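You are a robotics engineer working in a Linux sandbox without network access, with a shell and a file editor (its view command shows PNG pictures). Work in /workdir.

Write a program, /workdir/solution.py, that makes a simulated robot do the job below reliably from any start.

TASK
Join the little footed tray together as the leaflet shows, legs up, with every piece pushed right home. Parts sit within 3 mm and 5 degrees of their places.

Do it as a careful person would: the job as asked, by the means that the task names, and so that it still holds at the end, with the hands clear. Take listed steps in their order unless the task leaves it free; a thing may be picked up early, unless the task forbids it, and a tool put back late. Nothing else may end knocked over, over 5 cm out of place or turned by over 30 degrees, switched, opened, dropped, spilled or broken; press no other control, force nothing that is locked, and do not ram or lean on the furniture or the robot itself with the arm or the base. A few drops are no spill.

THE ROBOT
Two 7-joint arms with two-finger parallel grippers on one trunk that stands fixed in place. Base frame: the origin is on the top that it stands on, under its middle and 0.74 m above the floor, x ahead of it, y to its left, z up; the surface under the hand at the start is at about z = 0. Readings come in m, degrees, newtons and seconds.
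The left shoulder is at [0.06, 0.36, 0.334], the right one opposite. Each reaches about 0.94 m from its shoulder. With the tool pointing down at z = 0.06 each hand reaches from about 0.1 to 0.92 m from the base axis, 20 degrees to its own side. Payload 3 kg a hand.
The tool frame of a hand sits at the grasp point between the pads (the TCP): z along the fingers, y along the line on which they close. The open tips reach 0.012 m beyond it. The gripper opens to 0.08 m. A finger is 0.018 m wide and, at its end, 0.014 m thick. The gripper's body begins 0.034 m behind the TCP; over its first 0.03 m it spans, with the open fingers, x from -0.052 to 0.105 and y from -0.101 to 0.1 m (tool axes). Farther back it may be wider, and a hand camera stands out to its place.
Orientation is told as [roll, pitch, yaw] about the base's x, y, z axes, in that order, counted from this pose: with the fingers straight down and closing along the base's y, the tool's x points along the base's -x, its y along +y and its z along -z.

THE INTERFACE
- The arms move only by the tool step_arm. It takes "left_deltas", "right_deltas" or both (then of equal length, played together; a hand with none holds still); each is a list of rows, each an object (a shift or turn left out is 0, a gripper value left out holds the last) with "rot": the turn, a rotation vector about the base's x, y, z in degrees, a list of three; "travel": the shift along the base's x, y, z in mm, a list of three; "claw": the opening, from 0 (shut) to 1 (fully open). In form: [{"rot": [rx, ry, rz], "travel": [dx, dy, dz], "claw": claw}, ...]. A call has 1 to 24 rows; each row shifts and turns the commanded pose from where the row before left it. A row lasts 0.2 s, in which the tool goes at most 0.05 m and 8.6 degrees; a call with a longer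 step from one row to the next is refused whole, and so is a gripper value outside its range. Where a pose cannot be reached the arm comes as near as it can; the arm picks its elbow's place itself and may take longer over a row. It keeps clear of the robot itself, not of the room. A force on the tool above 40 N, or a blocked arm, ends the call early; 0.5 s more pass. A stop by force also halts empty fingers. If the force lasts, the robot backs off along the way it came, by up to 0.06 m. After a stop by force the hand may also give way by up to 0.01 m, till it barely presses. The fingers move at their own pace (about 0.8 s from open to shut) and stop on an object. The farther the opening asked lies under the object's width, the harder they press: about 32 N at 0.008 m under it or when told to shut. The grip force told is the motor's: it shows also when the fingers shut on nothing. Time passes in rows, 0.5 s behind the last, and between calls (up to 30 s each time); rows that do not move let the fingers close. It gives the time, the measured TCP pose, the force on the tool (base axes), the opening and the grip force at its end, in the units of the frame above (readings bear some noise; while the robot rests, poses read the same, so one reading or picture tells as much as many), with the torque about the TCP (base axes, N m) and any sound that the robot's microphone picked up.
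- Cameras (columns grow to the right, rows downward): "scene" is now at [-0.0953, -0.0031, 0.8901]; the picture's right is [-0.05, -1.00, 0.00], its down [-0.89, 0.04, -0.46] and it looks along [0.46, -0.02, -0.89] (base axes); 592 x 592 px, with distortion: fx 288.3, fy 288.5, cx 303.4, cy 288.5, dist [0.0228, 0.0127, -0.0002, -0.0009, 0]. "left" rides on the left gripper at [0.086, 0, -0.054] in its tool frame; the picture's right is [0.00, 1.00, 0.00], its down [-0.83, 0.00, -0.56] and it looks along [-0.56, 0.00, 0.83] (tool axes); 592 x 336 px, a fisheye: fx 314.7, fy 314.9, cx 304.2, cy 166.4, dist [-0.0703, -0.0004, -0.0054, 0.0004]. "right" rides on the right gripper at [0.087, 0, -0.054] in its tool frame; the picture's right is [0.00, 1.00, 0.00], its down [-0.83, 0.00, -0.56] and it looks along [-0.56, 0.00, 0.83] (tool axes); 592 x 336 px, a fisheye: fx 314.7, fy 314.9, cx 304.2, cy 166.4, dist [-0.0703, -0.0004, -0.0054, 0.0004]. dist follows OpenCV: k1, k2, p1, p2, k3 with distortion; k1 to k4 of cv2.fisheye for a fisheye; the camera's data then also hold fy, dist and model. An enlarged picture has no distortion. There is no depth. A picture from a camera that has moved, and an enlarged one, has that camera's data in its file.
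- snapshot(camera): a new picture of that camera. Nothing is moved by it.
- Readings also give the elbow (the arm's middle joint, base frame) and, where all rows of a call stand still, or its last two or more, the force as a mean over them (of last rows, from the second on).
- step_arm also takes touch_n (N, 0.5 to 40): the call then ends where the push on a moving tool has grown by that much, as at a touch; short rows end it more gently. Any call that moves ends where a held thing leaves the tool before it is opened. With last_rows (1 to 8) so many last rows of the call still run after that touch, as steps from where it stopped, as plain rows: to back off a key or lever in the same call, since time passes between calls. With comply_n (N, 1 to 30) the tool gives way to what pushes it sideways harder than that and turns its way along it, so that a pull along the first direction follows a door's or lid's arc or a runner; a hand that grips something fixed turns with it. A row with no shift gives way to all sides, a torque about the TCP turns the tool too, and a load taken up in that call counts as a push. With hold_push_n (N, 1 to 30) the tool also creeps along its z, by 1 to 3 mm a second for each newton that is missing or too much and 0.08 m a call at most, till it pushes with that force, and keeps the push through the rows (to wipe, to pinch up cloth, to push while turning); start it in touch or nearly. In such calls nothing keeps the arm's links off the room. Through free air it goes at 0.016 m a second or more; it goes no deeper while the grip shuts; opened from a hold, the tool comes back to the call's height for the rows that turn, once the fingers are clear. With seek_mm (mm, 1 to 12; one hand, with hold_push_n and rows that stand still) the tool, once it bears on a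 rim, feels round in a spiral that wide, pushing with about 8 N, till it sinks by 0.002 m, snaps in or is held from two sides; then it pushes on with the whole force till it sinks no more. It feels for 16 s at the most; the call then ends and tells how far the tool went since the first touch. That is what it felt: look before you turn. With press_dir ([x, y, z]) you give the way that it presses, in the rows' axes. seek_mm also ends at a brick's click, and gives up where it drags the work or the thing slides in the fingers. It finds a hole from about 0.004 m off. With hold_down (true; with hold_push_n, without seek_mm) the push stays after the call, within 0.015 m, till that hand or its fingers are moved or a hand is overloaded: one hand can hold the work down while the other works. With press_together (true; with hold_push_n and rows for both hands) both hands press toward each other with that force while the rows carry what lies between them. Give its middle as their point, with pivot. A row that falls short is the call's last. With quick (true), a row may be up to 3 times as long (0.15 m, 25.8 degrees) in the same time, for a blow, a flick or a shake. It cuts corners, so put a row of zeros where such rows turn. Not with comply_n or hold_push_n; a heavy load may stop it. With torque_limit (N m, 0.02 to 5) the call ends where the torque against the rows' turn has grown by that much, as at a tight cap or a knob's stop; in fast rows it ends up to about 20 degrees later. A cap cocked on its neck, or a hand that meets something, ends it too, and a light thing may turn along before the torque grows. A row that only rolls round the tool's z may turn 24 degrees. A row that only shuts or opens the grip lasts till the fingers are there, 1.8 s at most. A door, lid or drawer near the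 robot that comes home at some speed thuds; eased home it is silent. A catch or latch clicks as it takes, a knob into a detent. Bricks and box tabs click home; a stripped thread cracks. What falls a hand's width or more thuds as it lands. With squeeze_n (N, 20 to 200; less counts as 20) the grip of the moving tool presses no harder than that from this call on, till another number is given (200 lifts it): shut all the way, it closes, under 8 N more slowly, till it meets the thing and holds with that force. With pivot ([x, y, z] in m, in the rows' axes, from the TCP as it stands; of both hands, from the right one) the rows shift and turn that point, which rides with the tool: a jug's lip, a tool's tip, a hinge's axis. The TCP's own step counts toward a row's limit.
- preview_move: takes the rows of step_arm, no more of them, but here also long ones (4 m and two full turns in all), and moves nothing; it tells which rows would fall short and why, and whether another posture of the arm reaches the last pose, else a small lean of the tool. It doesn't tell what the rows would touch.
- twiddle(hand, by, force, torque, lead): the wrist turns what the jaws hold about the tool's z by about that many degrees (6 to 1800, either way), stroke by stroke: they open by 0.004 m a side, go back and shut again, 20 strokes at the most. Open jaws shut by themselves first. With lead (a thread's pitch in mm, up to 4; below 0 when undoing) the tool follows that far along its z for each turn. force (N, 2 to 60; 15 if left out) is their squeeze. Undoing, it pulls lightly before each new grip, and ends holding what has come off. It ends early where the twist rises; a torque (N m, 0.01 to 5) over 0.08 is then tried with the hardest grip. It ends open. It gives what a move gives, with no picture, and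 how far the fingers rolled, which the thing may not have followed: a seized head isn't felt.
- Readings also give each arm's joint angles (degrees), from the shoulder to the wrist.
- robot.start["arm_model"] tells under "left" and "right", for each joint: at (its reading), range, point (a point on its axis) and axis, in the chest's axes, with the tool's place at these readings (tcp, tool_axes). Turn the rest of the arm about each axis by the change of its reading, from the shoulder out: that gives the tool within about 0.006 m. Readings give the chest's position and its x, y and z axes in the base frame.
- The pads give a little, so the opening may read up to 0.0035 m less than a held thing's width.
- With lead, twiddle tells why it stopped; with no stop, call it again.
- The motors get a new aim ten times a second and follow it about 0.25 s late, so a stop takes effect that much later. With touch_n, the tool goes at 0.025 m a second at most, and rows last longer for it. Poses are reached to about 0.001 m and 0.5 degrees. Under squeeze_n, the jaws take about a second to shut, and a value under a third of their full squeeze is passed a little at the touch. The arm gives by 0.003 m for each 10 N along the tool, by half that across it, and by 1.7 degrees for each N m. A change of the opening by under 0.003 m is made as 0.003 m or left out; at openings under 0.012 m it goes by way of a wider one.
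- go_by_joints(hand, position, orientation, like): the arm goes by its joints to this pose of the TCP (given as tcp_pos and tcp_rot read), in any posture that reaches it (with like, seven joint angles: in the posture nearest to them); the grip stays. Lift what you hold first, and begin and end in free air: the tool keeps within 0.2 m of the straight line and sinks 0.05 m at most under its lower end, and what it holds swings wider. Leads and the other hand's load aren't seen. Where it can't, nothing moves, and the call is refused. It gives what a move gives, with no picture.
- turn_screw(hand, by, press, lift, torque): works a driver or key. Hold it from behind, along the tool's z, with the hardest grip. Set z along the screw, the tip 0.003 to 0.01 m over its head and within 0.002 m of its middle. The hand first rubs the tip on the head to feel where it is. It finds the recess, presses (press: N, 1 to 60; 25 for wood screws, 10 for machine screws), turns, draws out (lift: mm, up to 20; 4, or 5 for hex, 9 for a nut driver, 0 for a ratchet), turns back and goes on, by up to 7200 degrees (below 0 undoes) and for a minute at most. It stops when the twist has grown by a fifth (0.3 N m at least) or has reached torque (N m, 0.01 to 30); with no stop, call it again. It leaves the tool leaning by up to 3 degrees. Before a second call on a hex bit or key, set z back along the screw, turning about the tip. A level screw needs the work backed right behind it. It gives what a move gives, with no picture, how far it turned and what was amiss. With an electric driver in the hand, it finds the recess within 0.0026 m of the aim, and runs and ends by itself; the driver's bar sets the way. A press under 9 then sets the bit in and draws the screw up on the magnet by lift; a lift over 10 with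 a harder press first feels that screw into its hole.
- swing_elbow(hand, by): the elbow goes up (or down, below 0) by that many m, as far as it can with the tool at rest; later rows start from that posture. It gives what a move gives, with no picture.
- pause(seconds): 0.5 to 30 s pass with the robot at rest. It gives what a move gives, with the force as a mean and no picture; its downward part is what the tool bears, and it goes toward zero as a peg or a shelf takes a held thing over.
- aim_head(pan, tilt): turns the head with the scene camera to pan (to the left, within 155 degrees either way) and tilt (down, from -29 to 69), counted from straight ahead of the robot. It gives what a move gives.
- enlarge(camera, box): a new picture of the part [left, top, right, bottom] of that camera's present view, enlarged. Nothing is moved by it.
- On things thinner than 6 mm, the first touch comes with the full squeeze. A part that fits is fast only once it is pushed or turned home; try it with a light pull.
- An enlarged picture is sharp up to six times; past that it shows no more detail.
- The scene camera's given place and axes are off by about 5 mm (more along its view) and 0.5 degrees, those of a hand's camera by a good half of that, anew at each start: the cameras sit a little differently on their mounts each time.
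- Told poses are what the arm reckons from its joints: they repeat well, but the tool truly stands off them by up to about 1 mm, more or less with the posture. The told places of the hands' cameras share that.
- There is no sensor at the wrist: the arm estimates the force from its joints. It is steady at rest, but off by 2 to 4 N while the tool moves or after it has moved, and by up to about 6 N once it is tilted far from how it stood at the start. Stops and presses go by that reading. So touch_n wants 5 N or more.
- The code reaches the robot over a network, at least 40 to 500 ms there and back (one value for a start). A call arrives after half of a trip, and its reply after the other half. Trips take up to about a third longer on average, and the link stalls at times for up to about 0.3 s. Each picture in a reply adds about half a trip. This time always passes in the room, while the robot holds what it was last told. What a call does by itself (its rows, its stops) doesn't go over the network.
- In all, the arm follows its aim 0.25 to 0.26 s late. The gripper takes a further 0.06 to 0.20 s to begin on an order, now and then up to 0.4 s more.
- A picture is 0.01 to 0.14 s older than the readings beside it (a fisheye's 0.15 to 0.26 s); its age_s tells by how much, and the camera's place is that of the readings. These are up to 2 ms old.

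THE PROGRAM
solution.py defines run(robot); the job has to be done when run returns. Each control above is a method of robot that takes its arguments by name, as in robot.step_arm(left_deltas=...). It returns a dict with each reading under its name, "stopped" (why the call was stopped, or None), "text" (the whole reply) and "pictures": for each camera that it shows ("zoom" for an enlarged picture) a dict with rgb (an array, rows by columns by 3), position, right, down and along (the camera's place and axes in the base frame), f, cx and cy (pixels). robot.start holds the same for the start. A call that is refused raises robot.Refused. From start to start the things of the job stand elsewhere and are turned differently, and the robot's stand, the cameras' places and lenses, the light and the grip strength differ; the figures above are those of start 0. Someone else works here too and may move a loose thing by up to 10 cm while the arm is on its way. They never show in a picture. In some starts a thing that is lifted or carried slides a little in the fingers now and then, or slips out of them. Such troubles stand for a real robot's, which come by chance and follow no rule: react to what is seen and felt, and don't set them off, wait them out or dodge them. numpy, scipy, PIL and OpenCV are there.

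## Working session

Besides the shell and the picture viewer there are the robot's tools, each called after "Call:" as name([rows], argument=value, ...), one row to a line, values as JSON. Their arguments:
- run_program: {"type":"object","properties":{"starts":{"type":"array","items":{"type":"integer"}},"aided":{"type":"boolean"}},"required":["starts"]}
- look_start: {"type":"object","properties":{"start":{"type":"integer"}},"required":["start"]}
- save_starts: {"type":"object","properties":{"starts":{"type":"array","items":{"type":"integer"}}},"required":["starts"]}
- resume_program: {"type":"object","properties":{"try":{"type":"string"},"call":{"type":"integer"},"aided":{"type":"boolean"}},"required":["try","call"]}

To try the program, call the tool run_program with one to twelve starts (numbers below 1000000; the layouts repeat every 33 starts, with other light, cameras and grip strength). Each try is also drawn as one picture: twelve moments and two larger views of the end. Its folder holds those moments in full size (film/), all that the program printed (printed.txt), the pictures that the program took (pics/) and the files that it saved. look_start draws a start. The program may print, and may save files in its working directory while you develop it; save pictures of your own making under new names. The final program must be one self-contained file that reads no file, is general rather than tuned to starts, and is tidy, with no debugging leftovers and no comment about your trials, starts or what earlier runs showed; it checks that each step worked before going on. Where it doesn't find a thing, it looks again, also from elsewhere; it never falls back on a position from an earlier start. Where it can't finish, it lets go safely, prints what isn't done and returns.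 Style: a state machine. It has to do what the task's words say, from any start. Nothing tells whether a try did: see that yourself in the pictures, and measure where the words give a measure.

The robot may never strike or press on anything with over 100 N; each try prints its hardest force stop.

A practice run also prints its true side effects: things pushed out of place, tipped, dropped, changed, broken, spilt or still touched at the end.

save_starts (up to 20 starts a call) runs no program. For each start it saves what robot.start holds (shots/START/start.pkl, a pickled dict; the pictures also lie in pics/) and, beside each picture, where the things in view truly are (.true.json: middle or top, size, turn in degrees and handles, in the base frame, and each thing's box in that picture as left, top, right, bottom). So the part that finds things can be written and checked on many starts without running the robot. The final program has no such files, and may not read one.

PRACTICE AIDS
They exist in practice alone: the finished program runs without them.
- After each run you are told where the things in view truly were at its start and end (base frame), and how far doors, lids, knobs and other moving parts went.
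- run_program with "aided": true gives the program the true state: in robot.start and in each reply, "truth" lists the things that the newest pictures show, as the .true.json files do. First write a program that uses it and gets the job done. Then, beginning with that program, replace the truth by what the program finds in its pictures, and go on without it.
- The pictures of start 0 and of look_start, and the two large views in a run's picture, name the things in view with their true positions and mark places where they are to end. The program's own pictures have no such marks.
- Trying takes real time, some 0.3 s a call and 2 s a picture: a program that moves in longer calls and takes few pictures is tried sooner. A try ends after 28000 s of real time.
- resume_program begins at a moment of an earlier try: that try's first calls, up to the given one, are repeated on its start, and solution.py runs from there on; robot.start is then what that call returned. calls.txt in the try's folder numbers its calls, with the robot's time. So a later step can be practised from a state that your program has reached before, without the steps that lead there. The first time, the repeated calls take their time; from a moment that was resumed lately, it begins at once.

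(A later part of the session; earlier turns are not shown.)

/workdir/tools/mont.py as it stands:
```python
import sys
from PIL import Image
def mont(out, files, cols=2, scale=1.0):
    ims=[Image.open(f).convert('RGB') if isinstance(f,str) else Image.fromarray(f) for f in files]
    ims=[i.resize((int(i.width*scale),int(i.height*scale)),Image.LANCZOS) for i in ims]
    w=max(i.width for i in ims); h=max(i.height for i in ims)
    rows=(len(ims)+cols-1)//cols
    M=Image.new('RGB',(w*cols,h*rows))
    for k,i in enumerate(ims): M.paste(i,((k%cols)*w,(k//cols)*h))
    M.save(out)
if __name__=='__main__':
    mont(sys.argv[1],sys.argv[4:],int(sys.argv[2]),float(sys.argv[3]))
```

```bash
cd /workdir && cat src/e_arm.py src/f_plan.py
```

```text
# ---------------------------------------------------------------------------------------------
# The arms and cameras
# ---------------------------------------------------------------------------------------------

MAX_ROWS = 24
FAST, CARRY, GUARDED = 42.0, 30.0, 12.0  # mm for each row
PARK_HEIGHT = 420.0
STICTION = np.array([0.55, 0.55, 0.55, 0.35, 0.35, 0.35])  # how far a free tool may rest off its aim


class Trouble(Exception):
    """A step did not work out."""


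def limb(start, end, thickness):
    length = np.linalg.norm(end - start)
    return Thing('arm', Shape([block(thickness, thickness, -50, length + 50, tone=VAGUE)]),
                 shift(*start) @ swing(Z, end - start))


def line_between(start, end, step):
    """Poses along the straight way, at most a step and 8 degrees apart."""
    distance, angle = apart(start, end)
    count = int(max(distance / step, angle / 8)) + 1
    return [displaced(start, difference(start, end) * (k + 1) / count) for k in range(count)]


def rows_through(start, poses):
    steps = [difference(first, second) for first, second in zip([start] + poses, poses)]
    return [{'travel': step[:3].tolist(), 'rot': step[3:].tolist()} for step in steps]


class Arm:
    def __init__(self, rig, side):
        start = rig.robot.start
        self.rig, self.side, self.sign = rig, side, 1 if side == 'left' else -1
        self.shoulder = np.add(start['chest position'], start['arm_model'][side]['point'][0]) * 1000
        self.mount_error = np.zeros(6)
        self.held = self.grip = None  # the piece in the fingers and its pose in the tool frame
        self.read(start)
        self.aim = self.pose
        self.home = self.from_polar([430, 58 * self.sign, PARK_HEIGHT, 0, 0, 0])

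    def read(self, reply):
        axes = Rotation.from_euler('xyz', reply[f'{self.side}_tcp_rot'], degrees=True).as_matrix()
        self.pose = pose(np.array(reply[f'{self.side}_tcp_pos']) * 1000, axes) @ TOOL_DOWN
        self.elbow = np.array(reply[f'{self.side}_elbow']) * 1000
        self.gap = reply[f'{self.side}_finger_gap'] * 1000
        self.force = np.array(reply[f'{self.side}_force'])
        if self.held:
            self.held.pose = self.pose @ self.grip

    def take(self, piece):
        self.held, self.grip = piece, inverse(self.pose) @ piece.pose

    @property
    def empty(self):
        return self.gap < 4.0

    # What the arm can reach, and the room it takes.

    def wrist_frames(self, tools):
        """The tool frames turned about their z so that x points to the shoulder."""
        frames = np.array(tools)
        frames[..., :3, 1] = unit(np.cross(frames[..., :3, 2], self.shoulder - frames[..., :3, 3]))
        frames[..., :3, 0] = np.cross(frames[..., :3, 1], frames[..., :3, 2])
        return frames

    def strain(self, tools):
        """0 for a comfortable tool pose; about 1 where the arm comes to its limits."""
        tools = np.asarray(tools)
        wrists = self.wrist_frames(tools)
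        stretch = np.linalg.norm((wrists @ np.r_[WRIST_CENTRE, 1])[..., :3] - self.shoulder, axis=-1)
        cosine, sine = ((tools[..., :3, 0] * wrists[..., :3, axis]).sum(-1) for axis in (0, 1))
        twist = wrapped(45 * self.sign - heading((cosine, sine)))
        nearness = np.linalg.norm(tools[..., :2, 3] - self.shoulder[:2], axis=-1)
        lean = np.degrees(np.arccos(np.clip(-tools[..., 2, 2], -1, 1)))
        excess = [(stretch - 600) / 105, (340 - stretch) / 120, (np.abs(twist) - 120) / 38,
                  (380 - nearness) / 170, lean / 100]
        return (np.maximum(excess, 0) ** 2).sum(0)

    def room(self, tools, things):
        """The least room around the hand and the wrist, without the fingers, at the tool poses."""
        return min(clearance(PALM, tools, things), clearance(WRIST, self.wrist_frames(tools), things))

    def fingers(self):
        return Thing('fingers', fingers_shape(round(self.gap)), self.pose)

    def body(self):
        wrist = self.wrist_frames(self.pose)
        return [self.fingers(), Thing('palm', PALM, self.pose), Thing('wrist', WRIST, wrist),
                limb(self.shoulder, self.elbow, 140),
                limb(self.elbow, transform(wrist, WRIST_CENTRE), 130)]

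    # Ways. Long ones go round the shoulder, which keeps the last joint within its range.

    def polar(self, tool):
        """Radius, bearing and height of the tool, its lean (two numbers) and its twist."""
        offset = tool[:3, 3] - self.shoulder
        local = turn(Z, -heading(offset)) @ tool @ TOOL_DOWN
        lean = swing(Z, local[:3, 2])
        twist = wrapped(heading(lean[:3, :3].T @ local[:3, 0]), -45 * self.sign)
        return np.r_[np.linalg.norm(offset[:2]), heading(offset), tool[2, 3], difference(np.eye(4), lean)[3:5], twist]

    def from_polar(self, values):
        radius, bearing, height, lean_x, lean_y, twist = values
        return (shift(*self.shoulder[:2]) @ turn(Z, bearing) @ shift(radius, 0, height)
                @ motion(np.array([0, 0, 0, lean_x, lean_y, 0])) @ turn(Z, twist) @ TOOL_DOWN)

    def way(self, start, stops, step):
        poses = []
        for end in stops:
            if (apart(start, end) < (170, 15)).all():
                poses += line_between(start, end, step)
            else:
                first, last = self.polar(start), self.polar(end)
                change = last - first
                length = np.linalg.norm([change[0], np.radians(change[1]) * max(first[0], last[0]), change[2]])
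                angle = abs(change[1] + change[5]) + np.linalg.norm(change[3:5])
                for share in np.linspace(0, 1, int(max(length / step, angle / 7.8)) + 2)[1:]:
                    poses += line_between(poses[-1] if poses else start, self.from_polar(first + change * share), 49)
            start = end
        return poses

    def reaches(self, stops):
        """Asks the robot whether the arm can go through these poses from where it stands."""
        poses, start = [], self.aim
        for end in stops:
            fine = self.way(start, [end], FAST)
            poses, start = poses + fine[::-max(6, len(fine) // 4)][::-1], end
        try:
            reply = self.rig.robot.preview_move(**{f'{self.side}_deltas': rows_through(self.aim, poses)})
        except self.rig.robot.Refused:
            return False
        return 'fall short' not in reply['text']

    # Moving.

    def play(self, poses, opening=None, pressing=False, **options):
        """Sends the tool through the poses; gives the reason if it was stopped, else None."""
        for first in range(0, len(poses), MAX_ROWS):
            part, start = poses[first:first + MAX_ROWS], self.aim
            rows = rows_through(start, part)
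            if opening is not None:
                rows[0]['claw'] = float(np.clip(opening / FULL_OPENING, 0, 1))
            stopped = self.rig.call('step_arm', **{f'{self.side}_deltas': rows}, **options)['stopped']
            self.aim = part[-1]
            if stopped:
                self.aim = min(line_between(start, part[-1], 0.2), key=lambda p: apart(p, self.pose).sum())
            if stopped or not pressing:
                self.aim = displaced(self.pose, np.clip(difference(self.pose, self.aim), -STICTION, STICTION))
            if stopped:
                return stopped
        return None

    def go(self, stops, opening=None):
        """A move through free air that ends at rest."""
        for _ in range(2):
            poses = self.way(self.aim, stops, CARRY if self.held else FAST)
            stopped = self.play(poses + poses[-1:] * 2, opening)
            if stopped:
                raise Trouble(f'the {self.side} arm was stopped: {stopped}')
            if (apart(self.pose, stops[-1]) < (2.0, 1.2)).all():
                return
            stops = stops[-1:]
        raise Trouble(f'the {self.side} arm fell short')

    def feel(self, goal, step=GUARDED, force=8.0, opening=None):
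        """A slow straight move that ends at a touch; tells whether it was stopped."""
        return self.play(line_between(self.aim, goal, step), opening, touch_n=force) is not None

    def set_opening(self, opening):
        self.play([self.aim] * 2, opening)


class Rig:
    """The robot's controls, with both arms' readings kept up to date."""

    def __init__(self, robot):
        self.robot = robot
        self.arms = [Arm(self, side) for side in ('left', 'right')]
        self.scene_error = np.zeros(6)
        self.lenses = dict(robot.start['pictures'])
        self.scene_pose = camera_pose(self.lenses['scene'])

    def call(self, control, **arguments):
        try:
            reply = getattr(self.robot, control)(**arguments)
        except self.robot.Refused as refusal:
            raise Trouble(f'{control} was refused: {refusal}') from refusal
        if 'left_tcp_pos' in reply:
            for arm in self.arms:
                arm.read(reply)
        return reply

    def other(self, arm):
        return self.arms[arm is self.arms[0]]

    def picture(self, camera, box=None):
        if box is None:
            return self.call('snapshot', camera=camera)['pictures'][camera]
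        return self.call('enlarge', camera=camera, box=[int(n) for n in box])['pictures']['zoom']

    def hand_view(self, arm, enlarged=False):
        height, width = self.lenses[arm.side]['rgb'].shape[:2]
        box = [(width - height) / 2, 0, (width + height) / 2, height] if enlarged else None
        return View(self.picture(arm.side, box), arm.mount_error, [arm.fingers(), TRUNK] + self.other(arm).body())

    def scene_view(self, point=None, radius=200.0):
        """The scene camera's whole picture, or the part around a point."""
        box, lens = None, self.lenses['scene']
        if point is not None:
            local, size = transform(inverse(self.scene_pose), point), lens['rgb'].shape[0]
            half = np.clip(lens['f'] * radius / local[2], size / 12, size / 2)
            middle = np.clip(local[:2] / local[2] * lens['f'] + (lens['cx'], lens['cy']), half, size - half)
            box = np.r_[middle - half, middle + half]
        return View(self.picture('scene', box), self.scene_error,
                    [TRUNK] + [part for arm in self.arms for part in arm.body()])


# ---------------------------------------------------------------------------------------------
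# Planning: which hand takes which piece, how, and where to
# ---------------------------------------------------------------------------------------------

MAX_STRAIN = 1.15
SAFE_HEIGHT = 155.0  # of the tool: its fingers are then above every piece, wherever it stands
PALM_ROOM, FINGER_ROOM, TRAVEL_ROOM = 4.0, 1.2, 18.0

Grasp = namedtuple('Grasp', 'cost tool hold opening')
Seat = namedtuple('Seat', 'place goal')  # the goal is the piece's pose in the panel's frame
Handover = namedtuple('Handover', 'where grasp')  # the piece's pose in the air; the taker's grasp there


def raised(frame, height):
    return shift(z=max(height - frame[2, 3], 0)) @ frame


def stand_off(tool):
    """Where the hand stops to look before it goes in along its own axis."""
    return tool @ shift(z=-np.clip((SAFE_HEIGHT - tool[2, 3]) / max(-tool[2, 2], 0.3), 70, 170))


def grasps(kind, where):
    """Ways to take a piece at this pose from above, whether or not there is room for them."""
    found = []
    for hold, sign in itertools.product(kind.holds, (1, -1)):
        closing = sign * where[:3, :3] @ hold.axis
        slope = abs(90 - angle_between(closing, Z))
        if slope > 50:
            continue
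        for ease in (0, 0.35, 0.7, 1) if slope > 4 else (0,):
            across = unit(closing * [1, 1, 1 - ease])
            down = unit(across * across[2] - Z)
            upright = pose(transform(where, hold.point), np.c_[np.cross(across, down), across, down])
            blind = hold.point[0] * (where[:3, 0] @ upright[:3, 0]) < 0
            found += [Grasp(hold.cost + blind + abs(pitch) / 50 + ease * slope / 30,
                            upright @ turn(Y, pitch), hold, hold.width + 20)
                      for pitch in (0, -15, 15, -30, 30, -45, 45)]
    return found


def fitted_in(arm, grasp, piece, obstacles):
    """The grasp as deep and as wide open as there is room for; None if there is none."""
    reach = ((transform(piece.pose, piece.shape.corners) - grasp.tool[:3, 3]) @ grasp.tool[:3, 2]).min()
    near = [thing for thing in obstacles if clearance(fingers_shape(50), grasp.tool, [thing]) < 60]
    for back in np.arange(0, min(FINGER_TIP - 5 - reach, 14) + 0.1, 1.0):
        tool = grasp.tool @ shift(z=-back)
        if clearance(fingers_shape(grasp.hold.width), tool, near) < FINGER_ROOM:
            continue
        way_in = [tool @ shift(z=-distance) for distance in (0, 15, 35, 60, 100)]
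        for spare in (20, 13, 8):
            if clearance(fingers_shape(grasp.hold.width + spare), way_in, near) >= FINGER_ROOM:
                way_out = [shift(z=height) @ tool for height in (30, 70, 130)]
                if min(arm.room(way_in + way_out, obstacles), arm.room(way_in, [piece])) < PALM_ROOM:
                    return None
                return grasp._replace(cost=grasp.cost + (20 - spare) / 40, tool=tool, opening=grasp.hold.width + spare)
    return None


def has_room(arm, tool, width, obstacles):
    """Whether the hand can come down to this pose and open there."""
    way = [shift(z=height) @ tool for height in (0, 20, 45, 80, 130)]
    return (clearance(fingers_shape(round(width) + 14), way, obstacles) >= FINGER_ROOM
            and arm.room(way, obstacles) >= PALM_ROOM)


def lift_strain(arm, tools):
    """The strain at the tool poses and above them, whichever is more."""
    return np.maximum(arm.strain(tools), arm.strain(shift(z=110) @ tools))


def meeting_poses(giver, taker, giver_tool, taker_tool):
    """Poses in the air for a piece with two tools on it (given in its frame), easiest first."""
    wrists = [transform(tool, -200 * Z) for tool in (giver_tool, taker_tool)]
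    up = unit(-giver_tool[:3, 2] - taker_tool[:3, 2])
    leftward = unit(np.cross(np.cross(up, (wrists[0] - wrists[1]) * giver.sign), up))
    frame = pose((giver_tool[:3, 3] + taker_tool[:3, 3]) / 2, np.c_[np.cross(leftward, up), leftward, up])
    poses = np.array([shift(x, y, z) @ turn(Z, yaw) @ inverse(frame) for x in (560, 480, 400) for y in (-90, 0, 90)
                      for z in (230, 330) for yaw in (-25, 0, 25)])
    strains = np.maximum(giver.strain(poses @ giver_tool), taker.strain(poses @ taker_tool))
    return [poses[n] for n in np.argsort(strains + poses[:, 2, 3] / 2000) if strains[n] < 0.8]


def hands_part(giver_tool, giver_gap, taker_tool, taker_gap):
    """Whether two hands on one piece keep clear of each other, also on their ways in and out."""
    for tool, gap, other, other_gap in ((giver_tool, giver_gap, taker_tool, taker_gap),
                                        (taker_tool, taker_gap, giver_tool, giver_gap)):
        way = [tool @ shift(z=-distance) for distance in (0, 20, 45, 80)]
        still = [Thing('palm', PALM, other), Thing('fingers', fingers_shape(round(other_gap)), other)]
        if min(clearance(shape, way, still) for shape in (PALM, fingers_shape(round(gap)))) < 6:
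            return False
    return True


class Bench:
    """What is known to be where, and what follows from it for the hands."""

    def __init__(self):
        self.panel, self.boards, self.leaflet, self.pieces = None, [], None, []

    def things(self, *without):
        everything = [self.panel, self.leaflet] + self.boards + [p for p in self.pieces if not p.lost]
        return [thing for thing in everything if thing and thing not in without]

    def obstacles(self, *without):
        margins = [Thing('leaflet', LEAFLET_ZONE, self.leaflet.pose)] if self.leaflet else []
        return self.things(self.leaflet, *without) + margins + [TRUNK, TABLE]

    def tray(self):
        return [self.panel] + [piece for piece in self.pieces if piece.place is not None]

    def loose(self, kind=None):
        return [p for p in self.pieces if p.place is None and not p.lost and kind in (None, p.kind)]

    def seats(self, kind):
        taken = [piece.place for piece in self.pieces if piece.kind is kind]
        return [Seat(place, where @ spin) for place, where in enumerate(kind.places) if place not in taken
                for spin in kind.symmetries]

    def next_kind(self):
        return next((kind for kind in LEAFLET_ORDER if self.seats(kind)), None)

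    def misfit(self, piece):
        """The seat nearest to where the piece is, and how far its worst corner is from there."""
        kind, local = piece.kind, inverse(self.panel.pose) @ piece.pose
        seats = [Seat(place, where @ spin) for place, where in enumerate(kind.places) for spin in kind.symmetries]
        errors = [transform(local, kind.shape.corners) - transform(seat.goal, kind.shape.corners) for seat in seats]
        best = int(np.argmin([np.linalg.norm(error, axis=1).max() for error in errors]))
        return seats[best], errors[best]

    def burden(self, piece):
        """Another loose piece that is in the way of lifting this one."""
        lifted = [shift(z=height) @ piece.pose for height in (6, 15, 30)]
        return next((other for other in self.loose() if other is not piece
                     and clearance(piece.shape, lifted, [other]) < -1.5), None)

    def seat_strains(self, arm, kind, grips):
        """The free seats, the tool's pose at each for each grip, and the strain there."""
        seats = self.seats(kind)
        tools = self.panel.pose @ np.array([seat.goal for seat in seats]) @ np.linalg.inv(grips)[:, None]
        return seats, tools, lift_strain(arm, tools)

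    def placements(self, arm, piece, grip, width, preferred=None):
        """The seats that a piece can be brought to with this grip, best first."""
        seats, (tools,), (strains,) = self.seat_strains(arm, piece.kind, [grip])
        costs = strains + [0.6 * (seat.place != preferred) for seat in seats]
        return (seats[n] for n in np.argsort(costs)
                if strains[n] < MAX_STRAIN and has_room(arm, tools[n], width, self.obstacles(piece)))

    def ranked_grasps(self, arms, pieces):
        """(cost, arm, piece, grasp, place) for taking a piece to a place in one go, cheapest first."""
        options, table = [], np.full((len(pieces), len(pieces[0].kind.places)), 9.0)
        for (row, piece), arm in itertools.product(enumerate(pieces), arms):
            ways = grasps(piece.kind, piece.pose)
            tools = np.array([grasp.tool for grasp in ways])
            seats, ends, strains = self.seat_strains(arm, piece.kind, np.linalg.inv(tools) @ piece.pose)
            at_piece = lift_strain(arm, tools)[:, None]
            costs = strains + at_piece + np.array([[grasp.cost] for grasp in ways]) + 0.3 * piece.failures
            costs += np.linalg.norm(ends[..., :3, 3] - tools[:, None, :3, 3], axis=2) / 1000
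            costs += np.abs(tools[:, None, :3, 0] - ends[..., :3, 0]).sum(2) / 30
            for way, number in np.argwhere(np.maximum(strains, at_piece) < MAX_STRAIN):
                place = seats[number].place
                options.append((costs[way, number], row, place, arm, ways[way]))
                table[row, place] = min(table[row, place], costs[way, number])
        shares = set(zip(*linear_sum_assignment(table ** 2)))
        options = [(cost + 0.6 * ((row, place) not in shares), arm, pieces[row], grasp, place)
                   for cost, row, place, arm, grasp in options]
        return sorted(options, key=lambda option: option[0])

    def handovers(self, giver, taker, piece, grip, width):
        """Ways to pass a piece to the other hand such that this one can bring it to a seat."""
        options = []
        for seat in self.seats(piece.kind):
            where = self.panel.pose @ seat.goal
            for grasp in grasps(piece.kind, where):
                strain = lift_strain(taker, grasp.tool)
                if strain < MAX_STRAIN and grasp.cost < 1:
                    options.append((strain + grasp.cost, inverse(where) @ grasp.tool, grasp, where))
        for _, local, grasp, where in sorted(options, key=lambda option: option[0]):
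            if (not hands_part(inverse(grip), width + 14, local, grasp.opening)
                    or clearance(PALM, local, [Thing('piece', piece.shape, np.eye(4))]) < PALM_ROOM
                    or not has_room(taker, where @ local, grasp.hold.width, self.obstacles(piece))):
                continue
            for meeting in meeting_poses(giver, taker, inverse(grip), local)[:12]:
                tools = ((giver, meeting @ inverse(grip)), (taker, meeting @ local))
                if all(arm.room([tool, tool @ shift(z=-90)], self.obstacles(piece)) > TRAVEL_ROOM for arm, tool in tools):
                    yield Handover(meeting, grasp._replace(tool=meeting @ local))
                    break

    def free_spots(self, arm, piece, grip, width):
        """Tool poses that lay a held piece on the table, between the things that stand on it."""
        standing = np.concatenate([transform(t.pose, t.shape.corners)[:, :2] for t in [self.panel] + self.boards])
        table = cv2.convexHull(np.r_[standing, [(60, -360), (60, 360)]].astype(np.float32))
        lowest = transform(piece.pose, piece.shape.corners)[:, 2].min()
        spots = np.array([shift(x, y, -lowest) @ turn(Z, yaw) @ shift(*-piece.middle[:2]) @ piece.pose
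                          for x in range(150, 760, 25) for y in range(-600, 601, 25) for yaw in range(-90, 90, 30)])
        costs = lift_strain(arm, spots @ inverse(grip)) + np.linalg.norm(spots[:, :2, 3] - piece.middle[:2], axis=1) / 500
        others = [thing for thing in self.obstacles(piece) if thing is not TABLE]
        for where in spots[np.argsort(costs)[:2500]]:
            corners, tool = transform(where, piece.shape.corners), where @ inverse(grip)
            if (all(cv2.pointPolygonTest(table, (x, y), False) > 0 for x, y, _ in corners)
                    and clearance(piece.shape, where, others) > 22 and lift_strain(arm, tool) < 0.7
                    and has_room(arm, tool, width + 20, others) and arm.room([tool], [TABLE]) > PALM_ROOM):
                yield tool

    def viewpoints(self, arm, point, distance, count=3):
        """Tool poses from which the hand's camera sees a point, from directions far apart."""
        found = []
        for yaw in range(0, 360, 15):
            tool = shift(*point) @ turn(Z, yaw) @ TOOL_DOWN @ shift(*-(HAND_CAMERA + distance * HAND_CAMERA_AXIS))
            eye = transform(tool, HAND_CAMERA)
            walls = [thing for thing in (self.leaflet, TRUNK) if thing]
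            if (arm.strain(tool) < 0.5 and cast(eye, unit(point - eye)[None], walls)[0][0] > distance
                    and min(arm.room([tool], self.obstacles()),
                            clearance(fingers_shape(80), tool, self.obstacles())) > TRAVEL_ROOM):
                found.append(tool)
        found.sort(key=lambda tool: arm.polar(tool)[5])
        chosen = [found[int(n)] for n in np.unique(np.linspace(0, len(found) - 1, count).round())] if found else []
        ends = [abs(arm.polar(tool)[5] - arm.polar(arm.aim)[5]) for tool in chosen]
        return chosen[::-1] if chosen and ends[-1] < ends[0] else chosen
```

```bash
cd /workdir && cat src/g_states.py src/z_dev.py build.sh
```

```text
# ---------------------------------------------------------------------------------------------
# The job, as a state machine: each state does one step, checks it and returns the next state
# ---------------------------------------------------------------------------------------------

MAX_SETBACKS = 40
# How far the tray, a lying piece (x along it) and a held piece (tool axes) may be off: most
# likely, and after a small push or slide.
TRAY_DOUBTS = np.array([[0.8, 0.8, 0.6, 0.12, 0.12, 0.25], [5, 5, 1.5, 0.3, 0.3, 2.5]])
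PIECE_DOUBTS = np.array([[0.8, 0.8, 0.8, 0.5, 0.4, 0.5], LOOSE_DOUBT])
GRIP_DOUBTS = np.array([[0.6, 0.4, 0.6, 0.3, 0.3, 0.3], [5, 0.5, 5, 0.5, 5, 0.5]])

Job = namedtuple('Job', 'arm piece grasp place')


class Assembler:
    def __init__(self, robot):
        self.rig, self.bench = Rig(robot), Bench()
        self.calibrated = set()
        self.job = self.seat = self.focus = None
        self.setbacks = self.tries = 0

    def run(self):
        state = self.survey
        while state:
            try:
                state = state()
            except Trouble as trouble:
                print(f'Setback: {trouble}.')
                self.setbacks += 1
                state = self.recover if self.setbacks < MAX_SETBACKS else self.finish

    # Getting about.

    def route(self, arm, start, goal, load=None, grip=None):
        """Stops on the lowest clear way from one tool pose to another."""
        obstacles = [thing for thing in self.bench.obstacles(load) if thing is not TABLE]
        for height in np.arange(0 if load else SAFE_HEIGHT, PARK_HEIGHT + 60, 20):
            stops = [raised(start, height), raised(goal, height)]
            tools = np.array(stops[:1] + arm.way(stops[0], stops[1:], 30))
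            if ((not load or clearance(load.shape, tools @ grip, obstacles + [TABLE]) > TRAVEL_ROOM)
                    and clearance(fingers_shape(60), tools, obstacles) > TRAVEL_ROOM
                    and arm.room(tools, obstacles) > TRAVEL_ROOM):
                break
        else:
            stops = [raised(start, 330), raised(goal, 330)]
        return [stop for before, stop in zip([start] + stops, stops + [goal]) if apart(before, stop).max() > 0.01] or [goal]

    def travel(self, arm, goal, opening=None):
        arm.go(self.route(arm, arm.aim, goal, arm.held, arm.grip), opening)

    def park(self, *arms):
        for arm in arms:
            if not arm.held and (apart(arm.pose, arm.home) > 5).any():
                self.travel(arm, arm.home, FULL_OPENING)

    def can_go(self, arm, *stops):
        self.park(self.rig.other(arm))
        return arm.reaches(self.route(arm, arm.aim, stops[0], arm.held, arm.grip) + list(stops[1:]))

    # Looking.

    def look_around(self, point, distance=420.0, arm=None, enlarged=True):
        """Views of a point from up to three directions, by the hand that gets round it best."""
        arm = arm or min(self.rig.arms, key=lambda a: abs(np.linalg.norm((point - a.shoulder)[:2]) - 480))
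        views = []
        for tool in self.bench.viewpoints(arm, point, distance):
            if self.can_go(arm, tool):
                self.travel(arm, tool, FULL_OPENING)
                views.append(self.rig.hand_view(arm, enlarged))
        return views

    def find_standing(self, views, name, shape, centre, radius):
        thing = Thing(name, shape, np.eye(4))
        return thing if hunt(views, thing, self.bench.things(), centre, radius) > SEEN else None

    def follow_tray(self, views):
        """Refits the panel with what is joined to it; tells whether it is still about there."""
        self.move_tray(levelled(self.bench.panel.pose))
        return follow(views, self.bench.tray(), self.bench.things(), TRAY_DOUBTS)

    def move_tray(self, where):
        change = where @ inverse(self.bench.panel.pose)
        for thing in self.bench.tray():
            thing.pose = change @ thing.pose

    def follow_piece(self, views, piece):
        return follow(views, [piece], self.bench.things(), PIECE_DOUBTS, piece.pose @ lengthwise(piece))

    def follow_held(self, views, arm):
        askew = np.array([0, 1.5, 0, 6, 0, 0]) * (not self.squarely_held(arm))
        seen = follow(views, [arm.held], self.bench.things(), GRIP_DOUBTS + askew, arm.pose)
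        arm.take(arm.held)
        return seen

    def squarely_held(self, arm):
        return abs(arm.gap - self.job.grasp.hold.width + 0.4) < 1.2

    def calibrate(self, views):
        """Adjusts the cameras' mounts and the standing things to all the views together."""
        bench = self.bench
        things = bench.things(bench.leaflet)
        for thing in things:
            thing.pose = levelled(thing.pose)
        for view in views:
            fit([view], things, [bench.leaflet] if bench.leaflet else [],
                CameraError(view.shot_error, (9, 9, 6, 0.6, 0.6, 0.8)))
        mounts = [self.rig.scene_error] + [arm.mount_error for arm in self.rig.arms]
        unknowns = [CameraError(mount, MOUNT_DOUBT) for mount in mounts]
        unknowns += [CameraError(view.shot_error, SHOT_DOUBT) for view in views]
        unknowns += [Shifting([thing], (30, 30, 0.05, 0.02, 0.02, 5)) for thing in things]
        refine(views, things, bench.things(), unknowns, (3.0, 2.0, 1.2, 0.8))

    # The states.

    def survey(self):
        """Finds the panel, the boards with their pieces and the leaflet, and calibrates the cameras."""
        rig, bench = self.rig, self.bench
        for arm in rig.arms:
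            arm.go([raised(arm.aim, PARK_HEIGHT), arm.home], FULL_OPENING)
        whole, ahead = rig.scene_view(), np.array([300.0, 0, 0])
        bench.panel = self.find_standing([whole], 'panel', PANEL, ahead, 750)
        if not bench.panel:
            raise Trouble('the panel is not in sight')
        middle = bench.panel.middle
        views = [rig.scene_view(middle, 480)]
        for _ in range(2):
            bench.boards += filter(None, [self.find_standing(views, 'board', LOADED_BOARD, middle, 600)])
        bench.leaflet = self.find_standing([whole], 'leaflet', LEAFLET, ahead, 750)
        looks = [self.look_around(transform(board.pose, np.array([0, 35, 10]))) for board in bench.boards]
        self.calibrate(views + sum(looks, []))
        if bench.leaflet:
            track([whole], [bench.leaflet], bench.things(), STANDING_DOUBT)
        for board, look in zip(bench.boards, looks):
            board.shape = BOARD
            bench.pieces += [Piece(kind, board.pose @ where) for kind in LEAFLET_ORDER for where in kind.shelf]
            runner = Piece(RUNNER, board.pose @ shift(0, 116, 16))
            runner.lost = True
            bench.pieces.append(runner)
        for look in looks:
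            self.review(look)
        return self.choose

    def review(self, views):
        """Checks each piece that the views show, and hunts in them for the lost ones."""
        bench = self.bench
        for piece in bench.pieces:
            if not piece.lost and exposure(views, piece, bench.things()) > 0.6:
                piece.lost = not self.follow_piece(views, piece)
                if piece.lost or not self.settled(piece):
                    piece.place = None
        for piece in sorted(bench.pieces, key=lambda p: -np.ptp(p.shape.corners, axis=0).max()):
            before = piece.pose
            if piece.lost and exposure(views, piece, []) > 0.5:
                piece.lost = hunt(views, piece, bench.things(), piece.middle, 260) < SEEN
                if piece.lost:
                    piece.pose = before
                else:
                    self.settled(piece)

    def settled(self, piece):
        """Whether the piece sits right home in a place; if so, it is booked as joined there."""
        seat, errors = self.bench.misfit(piece)
        if np.linalg.norm(errors[:, :2], axis=1).max() > 3.0 or errors[:, 2].max() > 1.8:
            return False
        piece.place, piece.pose = seat.place, self.bench.panel.pose @ seat.goal
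        return True

    def search(self):
        """Looks again at the spot in doubt."""
        views = self.look_around(self.focus * [1, 1, 0] + [0, 0, 20])
        if views:
            if exposure(views, self.bench.panel, self.bench.things()) > 0.5 and not self.follow_tray(views):
                panel = Thing('panel', PANEL, self.bench.panel.pose)
                if hunt(views, panel, self.bench.things(*self.bench.tray()), panel.middle, 160) > SEEN:
                    self.move_tray(min((panel.pose @ spin for spin in HALF_TURNS),
                                       key=lambda where: apart(where, self.bench.panel.pose)[1]))
            self.review(views)
        return self.choose

    def choose(self):
        """Picks the next piece in the leaflet's order, and the hand and the grasp for it."""
        bench = self.bench
        kind = bench.next_kind()
        if kind is None:
            return self.inspect
        lost = [piece for piece in bench.pieces if piece.lost]
        if not bench.loose(kind):
            if not lost:
                return self.finish
            self.focus = lost[0].middle
            raise Trouble(f'a {lost[0].name} is not found')
        for job in self.jobs(self.rig.arms, bench.loose(kind)):
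            if self.can_go(job.arm, stand_off(job.grasp.tool), job.grasp.tool):
                self.job = job
                return self.approach
        self.focus = bench.loose(kind)[0].middle
        raise Trouble(f'no hand can take a {kind.name}')

    def jobs(self, arms, pieces):
        """Feasible ways to go on with one of the pieces: straight to its seat, else by a detour."""
        bench, tested = self.bench, set()
        free = [piece for piece in pieces if not bench.burden(piece)]
        for _, arm, piece, grasp, place in bench.ranked_grasps(arms, free) if free else []:
            if (arm, id(grasp)) not in tested:
                tested.add((arm, id(grasp)))
                grasp = fitted_in(arm, grasp, piece, bench.obstacles(piece))
                if grasp and any(bench.placements(arm, piece, inverse(grasp.tool) @ piece.pose, grasp.hold.width)):
                    yield Job(arm, piece, grasp, place)
        for job in itertools.islice(self.any_grasps(arms, free), 12):
            grip = inverse(job.grasp.tool) @ job.piece.pose
            if any(bench.handovers(job.arm, self.rig.other(job.arm), job.piece, grip, job.grasp.hold.width)):
                yield job
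        yield from itertools.islice(self.any_grasps(arms, [bench.burden(piece) or piece for piece in pieces]), 6)

    def any_grasps(self, arms, pieces):
        options = [(lift_strain(arm, grasp.tool), arm, piece, grasp)
                   for arm in arms for piece in pieces for grasp in grasps(piece.kind, piece.pose)]
        for strain, arm, piece, grasp in sorted(options, key=lambda option: option[0] + option[3].cost):
            grasp = strain < MAX_STRAIN and fitted_in(arm, grasp, piece, self.bench.obstacles(piece))
            if grasp:
                yield Job(arm, piece, grasp, None)

    def approach(self):
        """Stops short of the piece and looks where exactly it is."""
        arm, piece, grasp, _ = self.job
        self.focus, expected = piece.middle, piece.pose
        self.travel(arm, stand_off(grasp.tool), FULL_OPENING)
        if not self.follow_piece([self.rig.hand_view(arm)], piece):
            piece.lost = True
            raise Trouble(f'the {piece.name} is not where it was')
        if (apart(expected @ lengthwise(piece), piece.pose @ lengthwise(piece)) > 2.5).any():
            return self.choose
        self.job = self.job._replace(grasp=grasp._replace(tool=piece.pose @ inverse(expected) @ grasp.tool))
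        return self.grasp

    def grasp(self):
        arm, piece, grasp, _ = self.job
        piece.failures += 1
        arm.go([stand_off(grasp.tool)], grasp.opening)
        self.close_on(arm, piece, grasp)
        if arm.feel(shift(z=20) @ arm.aim, force=12):
            raise Trouble(f'the {piece.name} does not come up')
        self.tries = 0
        return self.carry

    def close_on(self, arm, piece, grasp):
        """Goes in from the stand-off and shuts the fingers, which square the piece up between them."""
        if arm.feel(grasp.tool) and apart(arm.pose, grasp.tool)[0] > 3:
            raise Trouble(f'the fingers met something on the way to the {piece.name}')
        arm.set_opening(0)
        if not -3.5 < arm.gap - grasp.hold.width < 6:
            arm.set_opening(grasp.opening)
            raise Trouble(f'the fingers missed the {piece.name}')
        arm.take(piece)
        point, axis = transform(arm.grip, grasp.hold.point), arm.grip[:3, :3] @ grasp.hold.axis
        aligned = np.sign(axis[1]) * Y if self.squarely_held(arm) else axis * [0, 1, 1]
        arm.grip = shift(*point * [1, 0, 1]) @ swing(axis, aligned) @ shift(*-point) @ arm.grip
        piece.pose = arm.pose @ arm.grip

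    def hover_pose(self, arm, seat, height):
        """The tool's pose that holds the piece that high above its seat."""
        return self.bench.panel.pose @ shift(z=height) @ seat.goal @ inverse(arm.grip)

    def leeway(self, piece):
        """A leg comes down a little outside its corner, to pass the aprons' ends."""
        outward = np.sign(self.seat.goal[:3, 3]) * [1, 1, 0] * 2.5 * (piece.kind is LEG)
        return shift(*self.bench.panel.pose[:3, :3] @ outward)

    def carry(self):
        """Brings the held piece over a seat, or to whatever detour it needs."""
        arm, piece, _, place = self.job
        if piece.kind is not self.bench.next_kind() or self.tries > 8:
            return self.set_down
        for seat in itertools.islice(self.bench.placements(arm, piece, arm.grip, arm.gap, place), 4):
            hover = self.hover_pose(arm, seat, piece.kind.entry + (42 if piece.kind is LEG else 20))
            if self.can_go(arm, hover, self.hover_pose(arm, seat, 0)):
                self.seat, self.job = seat, self.job._replace(place=seat.place)
                self.travel(arm, hover)
                return self.line_up
        return self.hand_over

    def line_up(self):
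        """Measures the held piece and the tray in one picture."""
        arm, piece = self.job.arm, self.job.piece
        self.focus = self.bench.panel.middle
        before = self.hover_pose(arm, self.seat, 0)
        views = [self.rig.hand_view(arm)]
        self.tries += 1
        if not self.follow_held(views, arm):
            raise Trouble(f'the {piece.name} is not in the fingers as it was')
        if not self.follow_tray(views):
            raise Trouble('the tray is not where it was')
        return self.carry if (apart(before, self.hover_pose(arm, self.seat, 0)) > (4, 2.5)).any() else self.insert

    def height_left(self, arm):
        return (inverse(self.bench.panel.pose) @ arm.held.pose @ inverse(self.seat.goal))[2, 3]

    def insert(self):
        """Lowers the piece into its joint by feel and presses it home."""
        arm, piece = self.job.arm, self.job.piece
        entry = piece.kind.entry
        lined_up = self.hover_pose(arm, self.seat, entry + 3)
        arm.go([self.leeway(piece) @ raised(lined_up, arm.aim[2, 3])])
        blocked = arm.feel(self.leeway(piece) @ lined_up)
        if not blocked:
            arm.go([lined_up])
            error = difference(arm.pose, lined_up) * [1, 1, 0, 0, 0, 1]
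            home = displaced(self.hover_pose(arm, self.seat, -1.5), 0.5 * error)
            arm.go([raised(home, arm.aim[2, 3])]) if np.abs(error).max() > 0.3 else None
            arm.feel(home, step=2.0 if entry < 20 else 3.0, force=7)
        if self.height_left(arm) > 2.5:
            arm.feel(shift(z=6) @ raised(arm.aim, lined_up[2, 3]), force=15)
            raise Trouble(f'the {piece.name} did not go in')
        arm.play(line_between(arm.aim, shift(z=-3) @ arm.aim, 1.0), pressing=True)
        return self.release

    def release(self):
        """Lets go, backs off and looks whether the piece sits right home."""
        arm, piece = self.job.arm, self.job.piece
        arm.play(line_between(arm.aim, arm.pose, 2.0), pressing=True)
        self.let_go(arm)
        piece.pose = self.bench.panel.pose @ self.seat.goal
        views = [self.rig.hand_view(arm)]
        if not (self.follow_tray(views) and self.follow_piece(views, piece) and self.settled(piece)):
            raise Trouble(f'the {piece.name} does not look home')
        print(f'Joined a {piece.name}.')
        return self.choose

    def let_go(self, arm):
        arm.held = arm.grip = None
        arm.set_opening(arm.gap + 14)
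        arm.feel(arm.aim @ shift(z=-35), force=15)
        arm.go([arm.aim @ shift(z=-45)], FULL_OPENING)

    def hand_over(self):
        """Passes the piece to the other hand, which takes it the way it has to go in."""
        giver, piece = self.job.arm, self.job.piece
        taker = self.rig.other(giver)
        for where, grasp in itertools.islice(self.bench.handovers(giver, taker, piece, giver.grip, giver.gap), 6):
            if self.can_go(giver, where @ inverse(giver.grip)) and self.can_go(taker, grasp.tool @ shift(z=-90), grasp.tool):
                break
        else:
            return self.set_down
        self.travel(giver, where @ inverse(giver.grip))
        self.travel(taker, grasp.tool @ shift(z=-90), FULL_OPENING)
        if not self.follow_held([self.rig.hand_view(giver), self.rig.hand_view(taker)], giver):
            raise Trouble(f'the {piece.name} is not in the fingers as it was')
        grasp = grasp._replace(tool=piece.pose @ inverse(where) @ grasp.tool)
        taker.go([grasp.tool @ shift(z=-60)], grasp.opening)
        self.job = Job(taker, piece, grasp, None)
        self.close_on(taker, piece, grasp)
        self.let_go(giver)
        self.park(giver)
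        return self.carry

    def set_down(self):
        """Lays the held piece on a free spot of the table."""
        arm, piece = self.job.arm, self.job.piece
        for tool in itertools.islice(self.bench.free_spots(arm, piece, arm.grip, arm.gap), 5):
            if self.can_go(arm, shift(z=30) @ tool, tool):
                self.travel(arm, shift(z=30) @ tool)
                arm.feel(shift(z=-4) @ tool, step=3.0, force=6)
                self.let_go(arm)
                self.focus = piece.middle
                return self.search
        raise Trouble(f'there is no spot for the {piece.name}')

    def recover(self):
        """After a setback: goes on with what is still held, else backs off and looks again."""
        for arm in self.rig.arms:
            if arm.held and arm.empty:
                self.focus, arm.held.lost, arm.held = arm.held.middle, True, None
            if not arm.held and (apart(arm.pose, arm.home) > 5).any():
                arm.feel(arm.aim @ shift(z=-50), force=20)
        if not self.bench.pieces:
            self.bench = Bench()
            return self.survey
        return self.carry if self.job and self.job.arm.held else self.search

    def inspect(self):
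        """Looks at the whole tray from three sides."""
        views = self.look_around(self.bench.panel.middle + 50 * Z, 380)
        self.follow_tray(views)
        self.review(views)
        return self.choose if self.bench.next_kind() else self.finish

    def finish(self):
        """Takes the hands away and reports."""
        self.park(*self.rig.arms)
        missing = Counter(kind.name for kind in LEAFLET_ORDER for _ in {seat.place for seat in self.bench.seats(kind)})
        print('Not joined: ' + ', '.join(f'{n} x {name}' for name, n in missing.items()) if missing else 'The tray is joined.')


def run(robot):
    Assembler(robot).run()


# ======== development hooks (not part of the final program) ========
import pickle, time, traceback, builtins
np.set_printoptions(precision=1, suppress=True, linewidth=200)
LOG = dict(pics=[], events=[])
DEV = {}
def _d(T):
    return '%s %s' % (T[:3, 3].round(1), Rotation.from_matrix(T[:3, :3]).as_euler('xyz', degrees=True).round(1))
def _world(A):
    b = A.bench
    return [(t.name, t.pose.copy(), getattr(t, 'place', None), getattr(t, 'lost', False), t.shape is LOADED_BOARD) for t in [b.panel, b.leaflet] + b.boards + b.pieces if t]
def _wrap(obj, name, after):
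    f = getattr(obj, name)
    def g(*a, **k):
        r = f(*a, **k); after(r, *a, **k); return r
    setattr(obj, name, g)
def _hooks(A):
    rig = A.rig; G = globals(); n = [0]
    def pic(p, camera, box=None):
        LOG['pics'].append(dict(camera=camera, box=box, picture=p, state=DEV.get('state'), world=_world(A), mounts=[a.mount_error.copy() for a in rig.arms] + [rig.scene_error.copy()],
            arms=[(a.pose, a.gap, a.elbow, a.held and A.bench.pieces.index(a.held), a.grip) for a in rig.arms], truth=DEV.get('truth')))
        print('   pic', len(LOG['pics']) - 1, camera)
    _wrap(rig, 'picture', pic)
    def call(r, control, **k):
        n[0] += 1
        if r.get('truth'): DEV['truth'] = r['truth']
        if 'clock' in r: DEV['clock'] = r['clock']
        if control == 'step_arm':
            a = rig.arms['right_deltas' in k]
            known = ('clock', 'left_', 'right_', 'left joints', 'right joints', 'chest', 'head')
            extra = [l for l in r['text'].split('\n') if l and not l.startswith(known)]
            if 'touch_n' in k or extra or DEV.get('state') in ('insert', 'grasp'):
                print('    %s %s F%s gap %.1f %s' % (a.side[0], _d(a.pose @ TOOL_DOWN), a.force, a.gap, ' | '.join(extra)[:230]))
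    _wrap(rig, 'call', call)
    for a in rig.arms:
        _wrap(a, 'reaches', lambda r, stops, a=a: r or print('   unreachable', a.side, [a.polar(s).round() for s in stops], a.strain(stops).round(2)))
    tr = G['track']
    def track(views, things, scenery, doubt, frame=None):
        t = things[0]; f = shift(*t.middle) if frame is None else frame; p = t.pose
        q = tr(views, things, scenery, doubt, frame)
        if not DEV.get('hunting'): print('   track', t.name, 'q %.2f' % q, difference(np.eye(4), inverse(f) @ t.pose @ inverse(p) @ f), 'sd', doubt[0])
        return q
    G['track'] = track
    hu = G['hunt']
    def hunt(views, thing, *a, **k):
        DEV['hunting'] = 1; t0 = time.time(); q = hu(views, thing, *a, **k); DEV['hunting'] = 0
        print('   hunt', thing.name, 'q %.2f' % q, _d(thing.pose @ lengthwise(thing)), '%.1fs' % (time.time() - t0)); return q
    G['hunt'] = hunt
    _wrap(A, 'calibrate', lambda r, *a: print('   mounts', [np.round(m, 2).tolist() for m in [x.mount_error for x in rig.arms] + [rig.scene_error]]))
    def mis(r, piece):
        if np.abs(r[1]).max() < 15: print('   misfit', piece.name, 'xy %.1f z %.1f..%.1f' % (np.linalg.norm(r[1][:, :2], axis=1).max(), r[1][:, 2].min(), r[1][:, 2].max()))
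    _wrap(Bench, 'misfit', lambda r, b, piece: mis(r, piece))
    _wrap(A, 'height_left', lambda r, a: print('   height left %.1f' % r))
    for name in STATES:
        def mk(name, f):
            def g(*a):
                DEV['state'] = name; j = A.job
                print('[%s] t=%.0f cpu=%.0f' % (name, DEV.get('clock', 0), time.process_time() - DEV['t0']), ('%s %s cost %.2f open %d place %s' % (j.arm.side, j.piece.name, j.grasp.cost, j.grasp.opening, j.place)) if name == 'approach' else '')
                if DEV.get('stop') and DEV['stop'](A, name): return None
                return f(*a)
            return g
        if hasattr(A, name): setattr(A, name, mk(name, getattr(A, name)))
STATES = 'survey search choose approach grasp carry line_up insert release hand_over set_down recover inspect finish find_tray nudge'.split()
def run(robot):
    DEV.clear(); DEV['t0'] = time.process_time(); LOG['pics'].clear()
    out = open('log.txt', 'w'); tail = []
    def pr(*a, **k):
        s = ' '.join(str(x) for x in a); out.write(s + '\n'); out.flush()
        if s.startswith(('Setback', 'Not', 'The tray', 'Traceback')): tail.append(s)
    globals()['print'] = pr
    globals()['MAX_SETBACKS'] = globals().get('_MAX', 6)
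    A = Assembler(robot); _hooks(A); globals().get('_setup', lambda A: 0)(A)
    try:
        A.run()
    except Exception:
        pr(traceback.format_exc())
    LOG['world'] = _world(A); LOG['start'] = {k: v for k, v in robot.start.items() if k != 'pictures'}
    pickle.dump(LOG, open('log.pkl', 'wb'))
    builtins.print('\n'.join(tail[:6] + tail[6:][-2:]))
#!/bin/bash
# build.sh [dev|final] [extra.py]
cd /workdir
if [ "$1" = final ]; then cat src/[a-y]_*.py > solution.py; else cat src/[a-y]_*.py src/z_dev.py $2 > solution.py; fi
python -c "import solution" && wc -l solution.py
```

```bash
cd /workdir && cat tools/dv.py tools/sh.py tools/t6.py; ls; ls runs | tail; ls runs/014_start0 | head; nproc; free -g
```

```text
# offline helpers: load the program's pieces and draw fits
import glob,pickle,sys,json,time
sys.path.insert(0,'/workdir/tools')
from mont import mont
exec(compile(''.join(open(f).read() for f in sorted(glob.glob('/workdir/src/[a-y]_*.py'))),'main','exec'))
np.set_printoptions(precision=2,suppress=True,linewidth=160)
def draw(view,things,scenery=(),scale=1):
    im=np.clip(view.image[...,:3],0,255).astype(np.uint8).copy()
    if scale!=1: im=cv2.resize(im,None,fx=scale,fy=scale,interpolation=cv2.INTER_CUBIC)
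    for e in visible_edges([view],list(things),list(scenery)):
        e.scan(3); m=e.likelihoods(np.zeros(len(e.points)),1.1).max(1)
        for u,k in zip(e.pixels,m):
            u=(u+.5)*scale-.5
            cv2.circle(im,(int(u[0]*16),int(u[1]*16)),16,(0,255,0) if k>.4 else (255,255,0) if k>.15 else (0,120,255),-1,cv2.LINE_AA,4)
    return im
def desc(T):
    return '%s rpy %s'%(T[:3,3].round(1),Rotation.from_matrix(T[:3,:3]).as_euler('xyz',degrees=True).round(2))
def ld(f): return pickle.load(open(f,'rb'))
def pic(f): return list(ld(f)['pictures'].values())[0]
def tool_of(s,h): return pose(np.array(s[h+'_tcp_pos'])*1000,Rotation.from_euler('xyz',s[h+'_tcp_rot'],degrees=True).as_matrix())@TOOL_DOWN
KINDS={k.name:k for k in LEAFLET_ORDER}
class FakeRobot:
    class Refused(Exception): pass
    def __init__(s,start): s.start=dict(start,pictures=ld('/workdir/shots/0/start.pkl')['pictures'])
_logs={}
def log_of(run):
    f=glob.glob('/workdir/runs/%s*/log.pkl'%run)[0]
    if f not in _logs: _logs[f]=ld(f)
    return _logs[f]
def bench_of(world):
    b=Bench()
    for name,T,place,lost,loaded in world:
        if name=='panel': b.panel=Thing(name,PANEL,T.copy())
        elif name=='leaflet': b.leaflet=Thing(name,LEAFLET,T.copy())
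        elif name=='board': b.boards.append(Thing(name,LOADED_BOARD if loaded else BOARD,T.copy()))
        else:
            p=Piece(KINDS[name],T.copy()); p.place=place; p.lost=lost; b.pieces.append(p)
    return b
def restore(run,i,wi=None,A=None):
    """Assembler and view as they were at picture i (world and mounts as at picture wi)"""
    L=log_of(run); e=L['pics'][i]; w=L['pics'][i if wi is None else wi]
    if A is None:
        A=Assembler(FakeRobot(L['start'])); A.bench=bench_of(w['world'])
        for m,x in zip([a.mount_error for a in A.rig.arms]+[A.rig.scene_error],w['mounts']): m[:]=x
    for a,(T,gap,el,held,grip) in zip(A.rig.arms,e['arms']):
        a.pose=a.aim=T; a.gap=gap; a.elbow=el; a.held=A.bench.pieces[held] if grip is not None and held is not None else None; a.grip=grip
    A.rig.picture=lambda *a:e['picture']
    v=A.rig.scene_view() if e['camera']=='scene' else A.rig.hand_view(A.rig.arms[e['camera']=='right'])
    return A,v
def show(run,ids,after=0,cols=2,scale=1,out='/workdir/view/a.png',dots=True):
    ims=[]
    for i in ids:
        A,v=restore(run,i,min(i+after,len(log_of(run)['pics'])-1)); ims.append(draw(v,A.bench.things() if dots and A.bench.things() else [TABLE],scale=scale))
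    mont(out,ims,cols,1)
exec(open('/workdir/tools/dv.py').read())
# sh.py run after cols scale ids...   (after<0: no dots)
show(sys.argv[1],[int(x) for x in sys.argv[5:]],max(int(sys.argv[2]),0),int(sys.argv[3]),float(sys.argv[4]),dots=int(sys.argv[2])>=0)
build.sh
collect.py
exp.py
m1.py
m2.py
m3.py
m4.py
m5.py
m6.py
m7.py
pics
runs
shots
solution.py
src
start0
t1.py
t2.py
t3.py
t4.py
t5.py
t6.py
t7.py
tools
view
006_start0
007_start0
008_start0
009_start0
010_start0
011_start0
012_start0
013_start1
013_start14
014_start0
calls.txt
film
film.png
log.pkl
log.txt
pics
printed.txt
solution.py
2
               total        used        free      shared  buff/cache   available
Mem:               3           0           3           0           0           3
Swap:              0           0           0cat: tools/t6.py: No such file or directory
```

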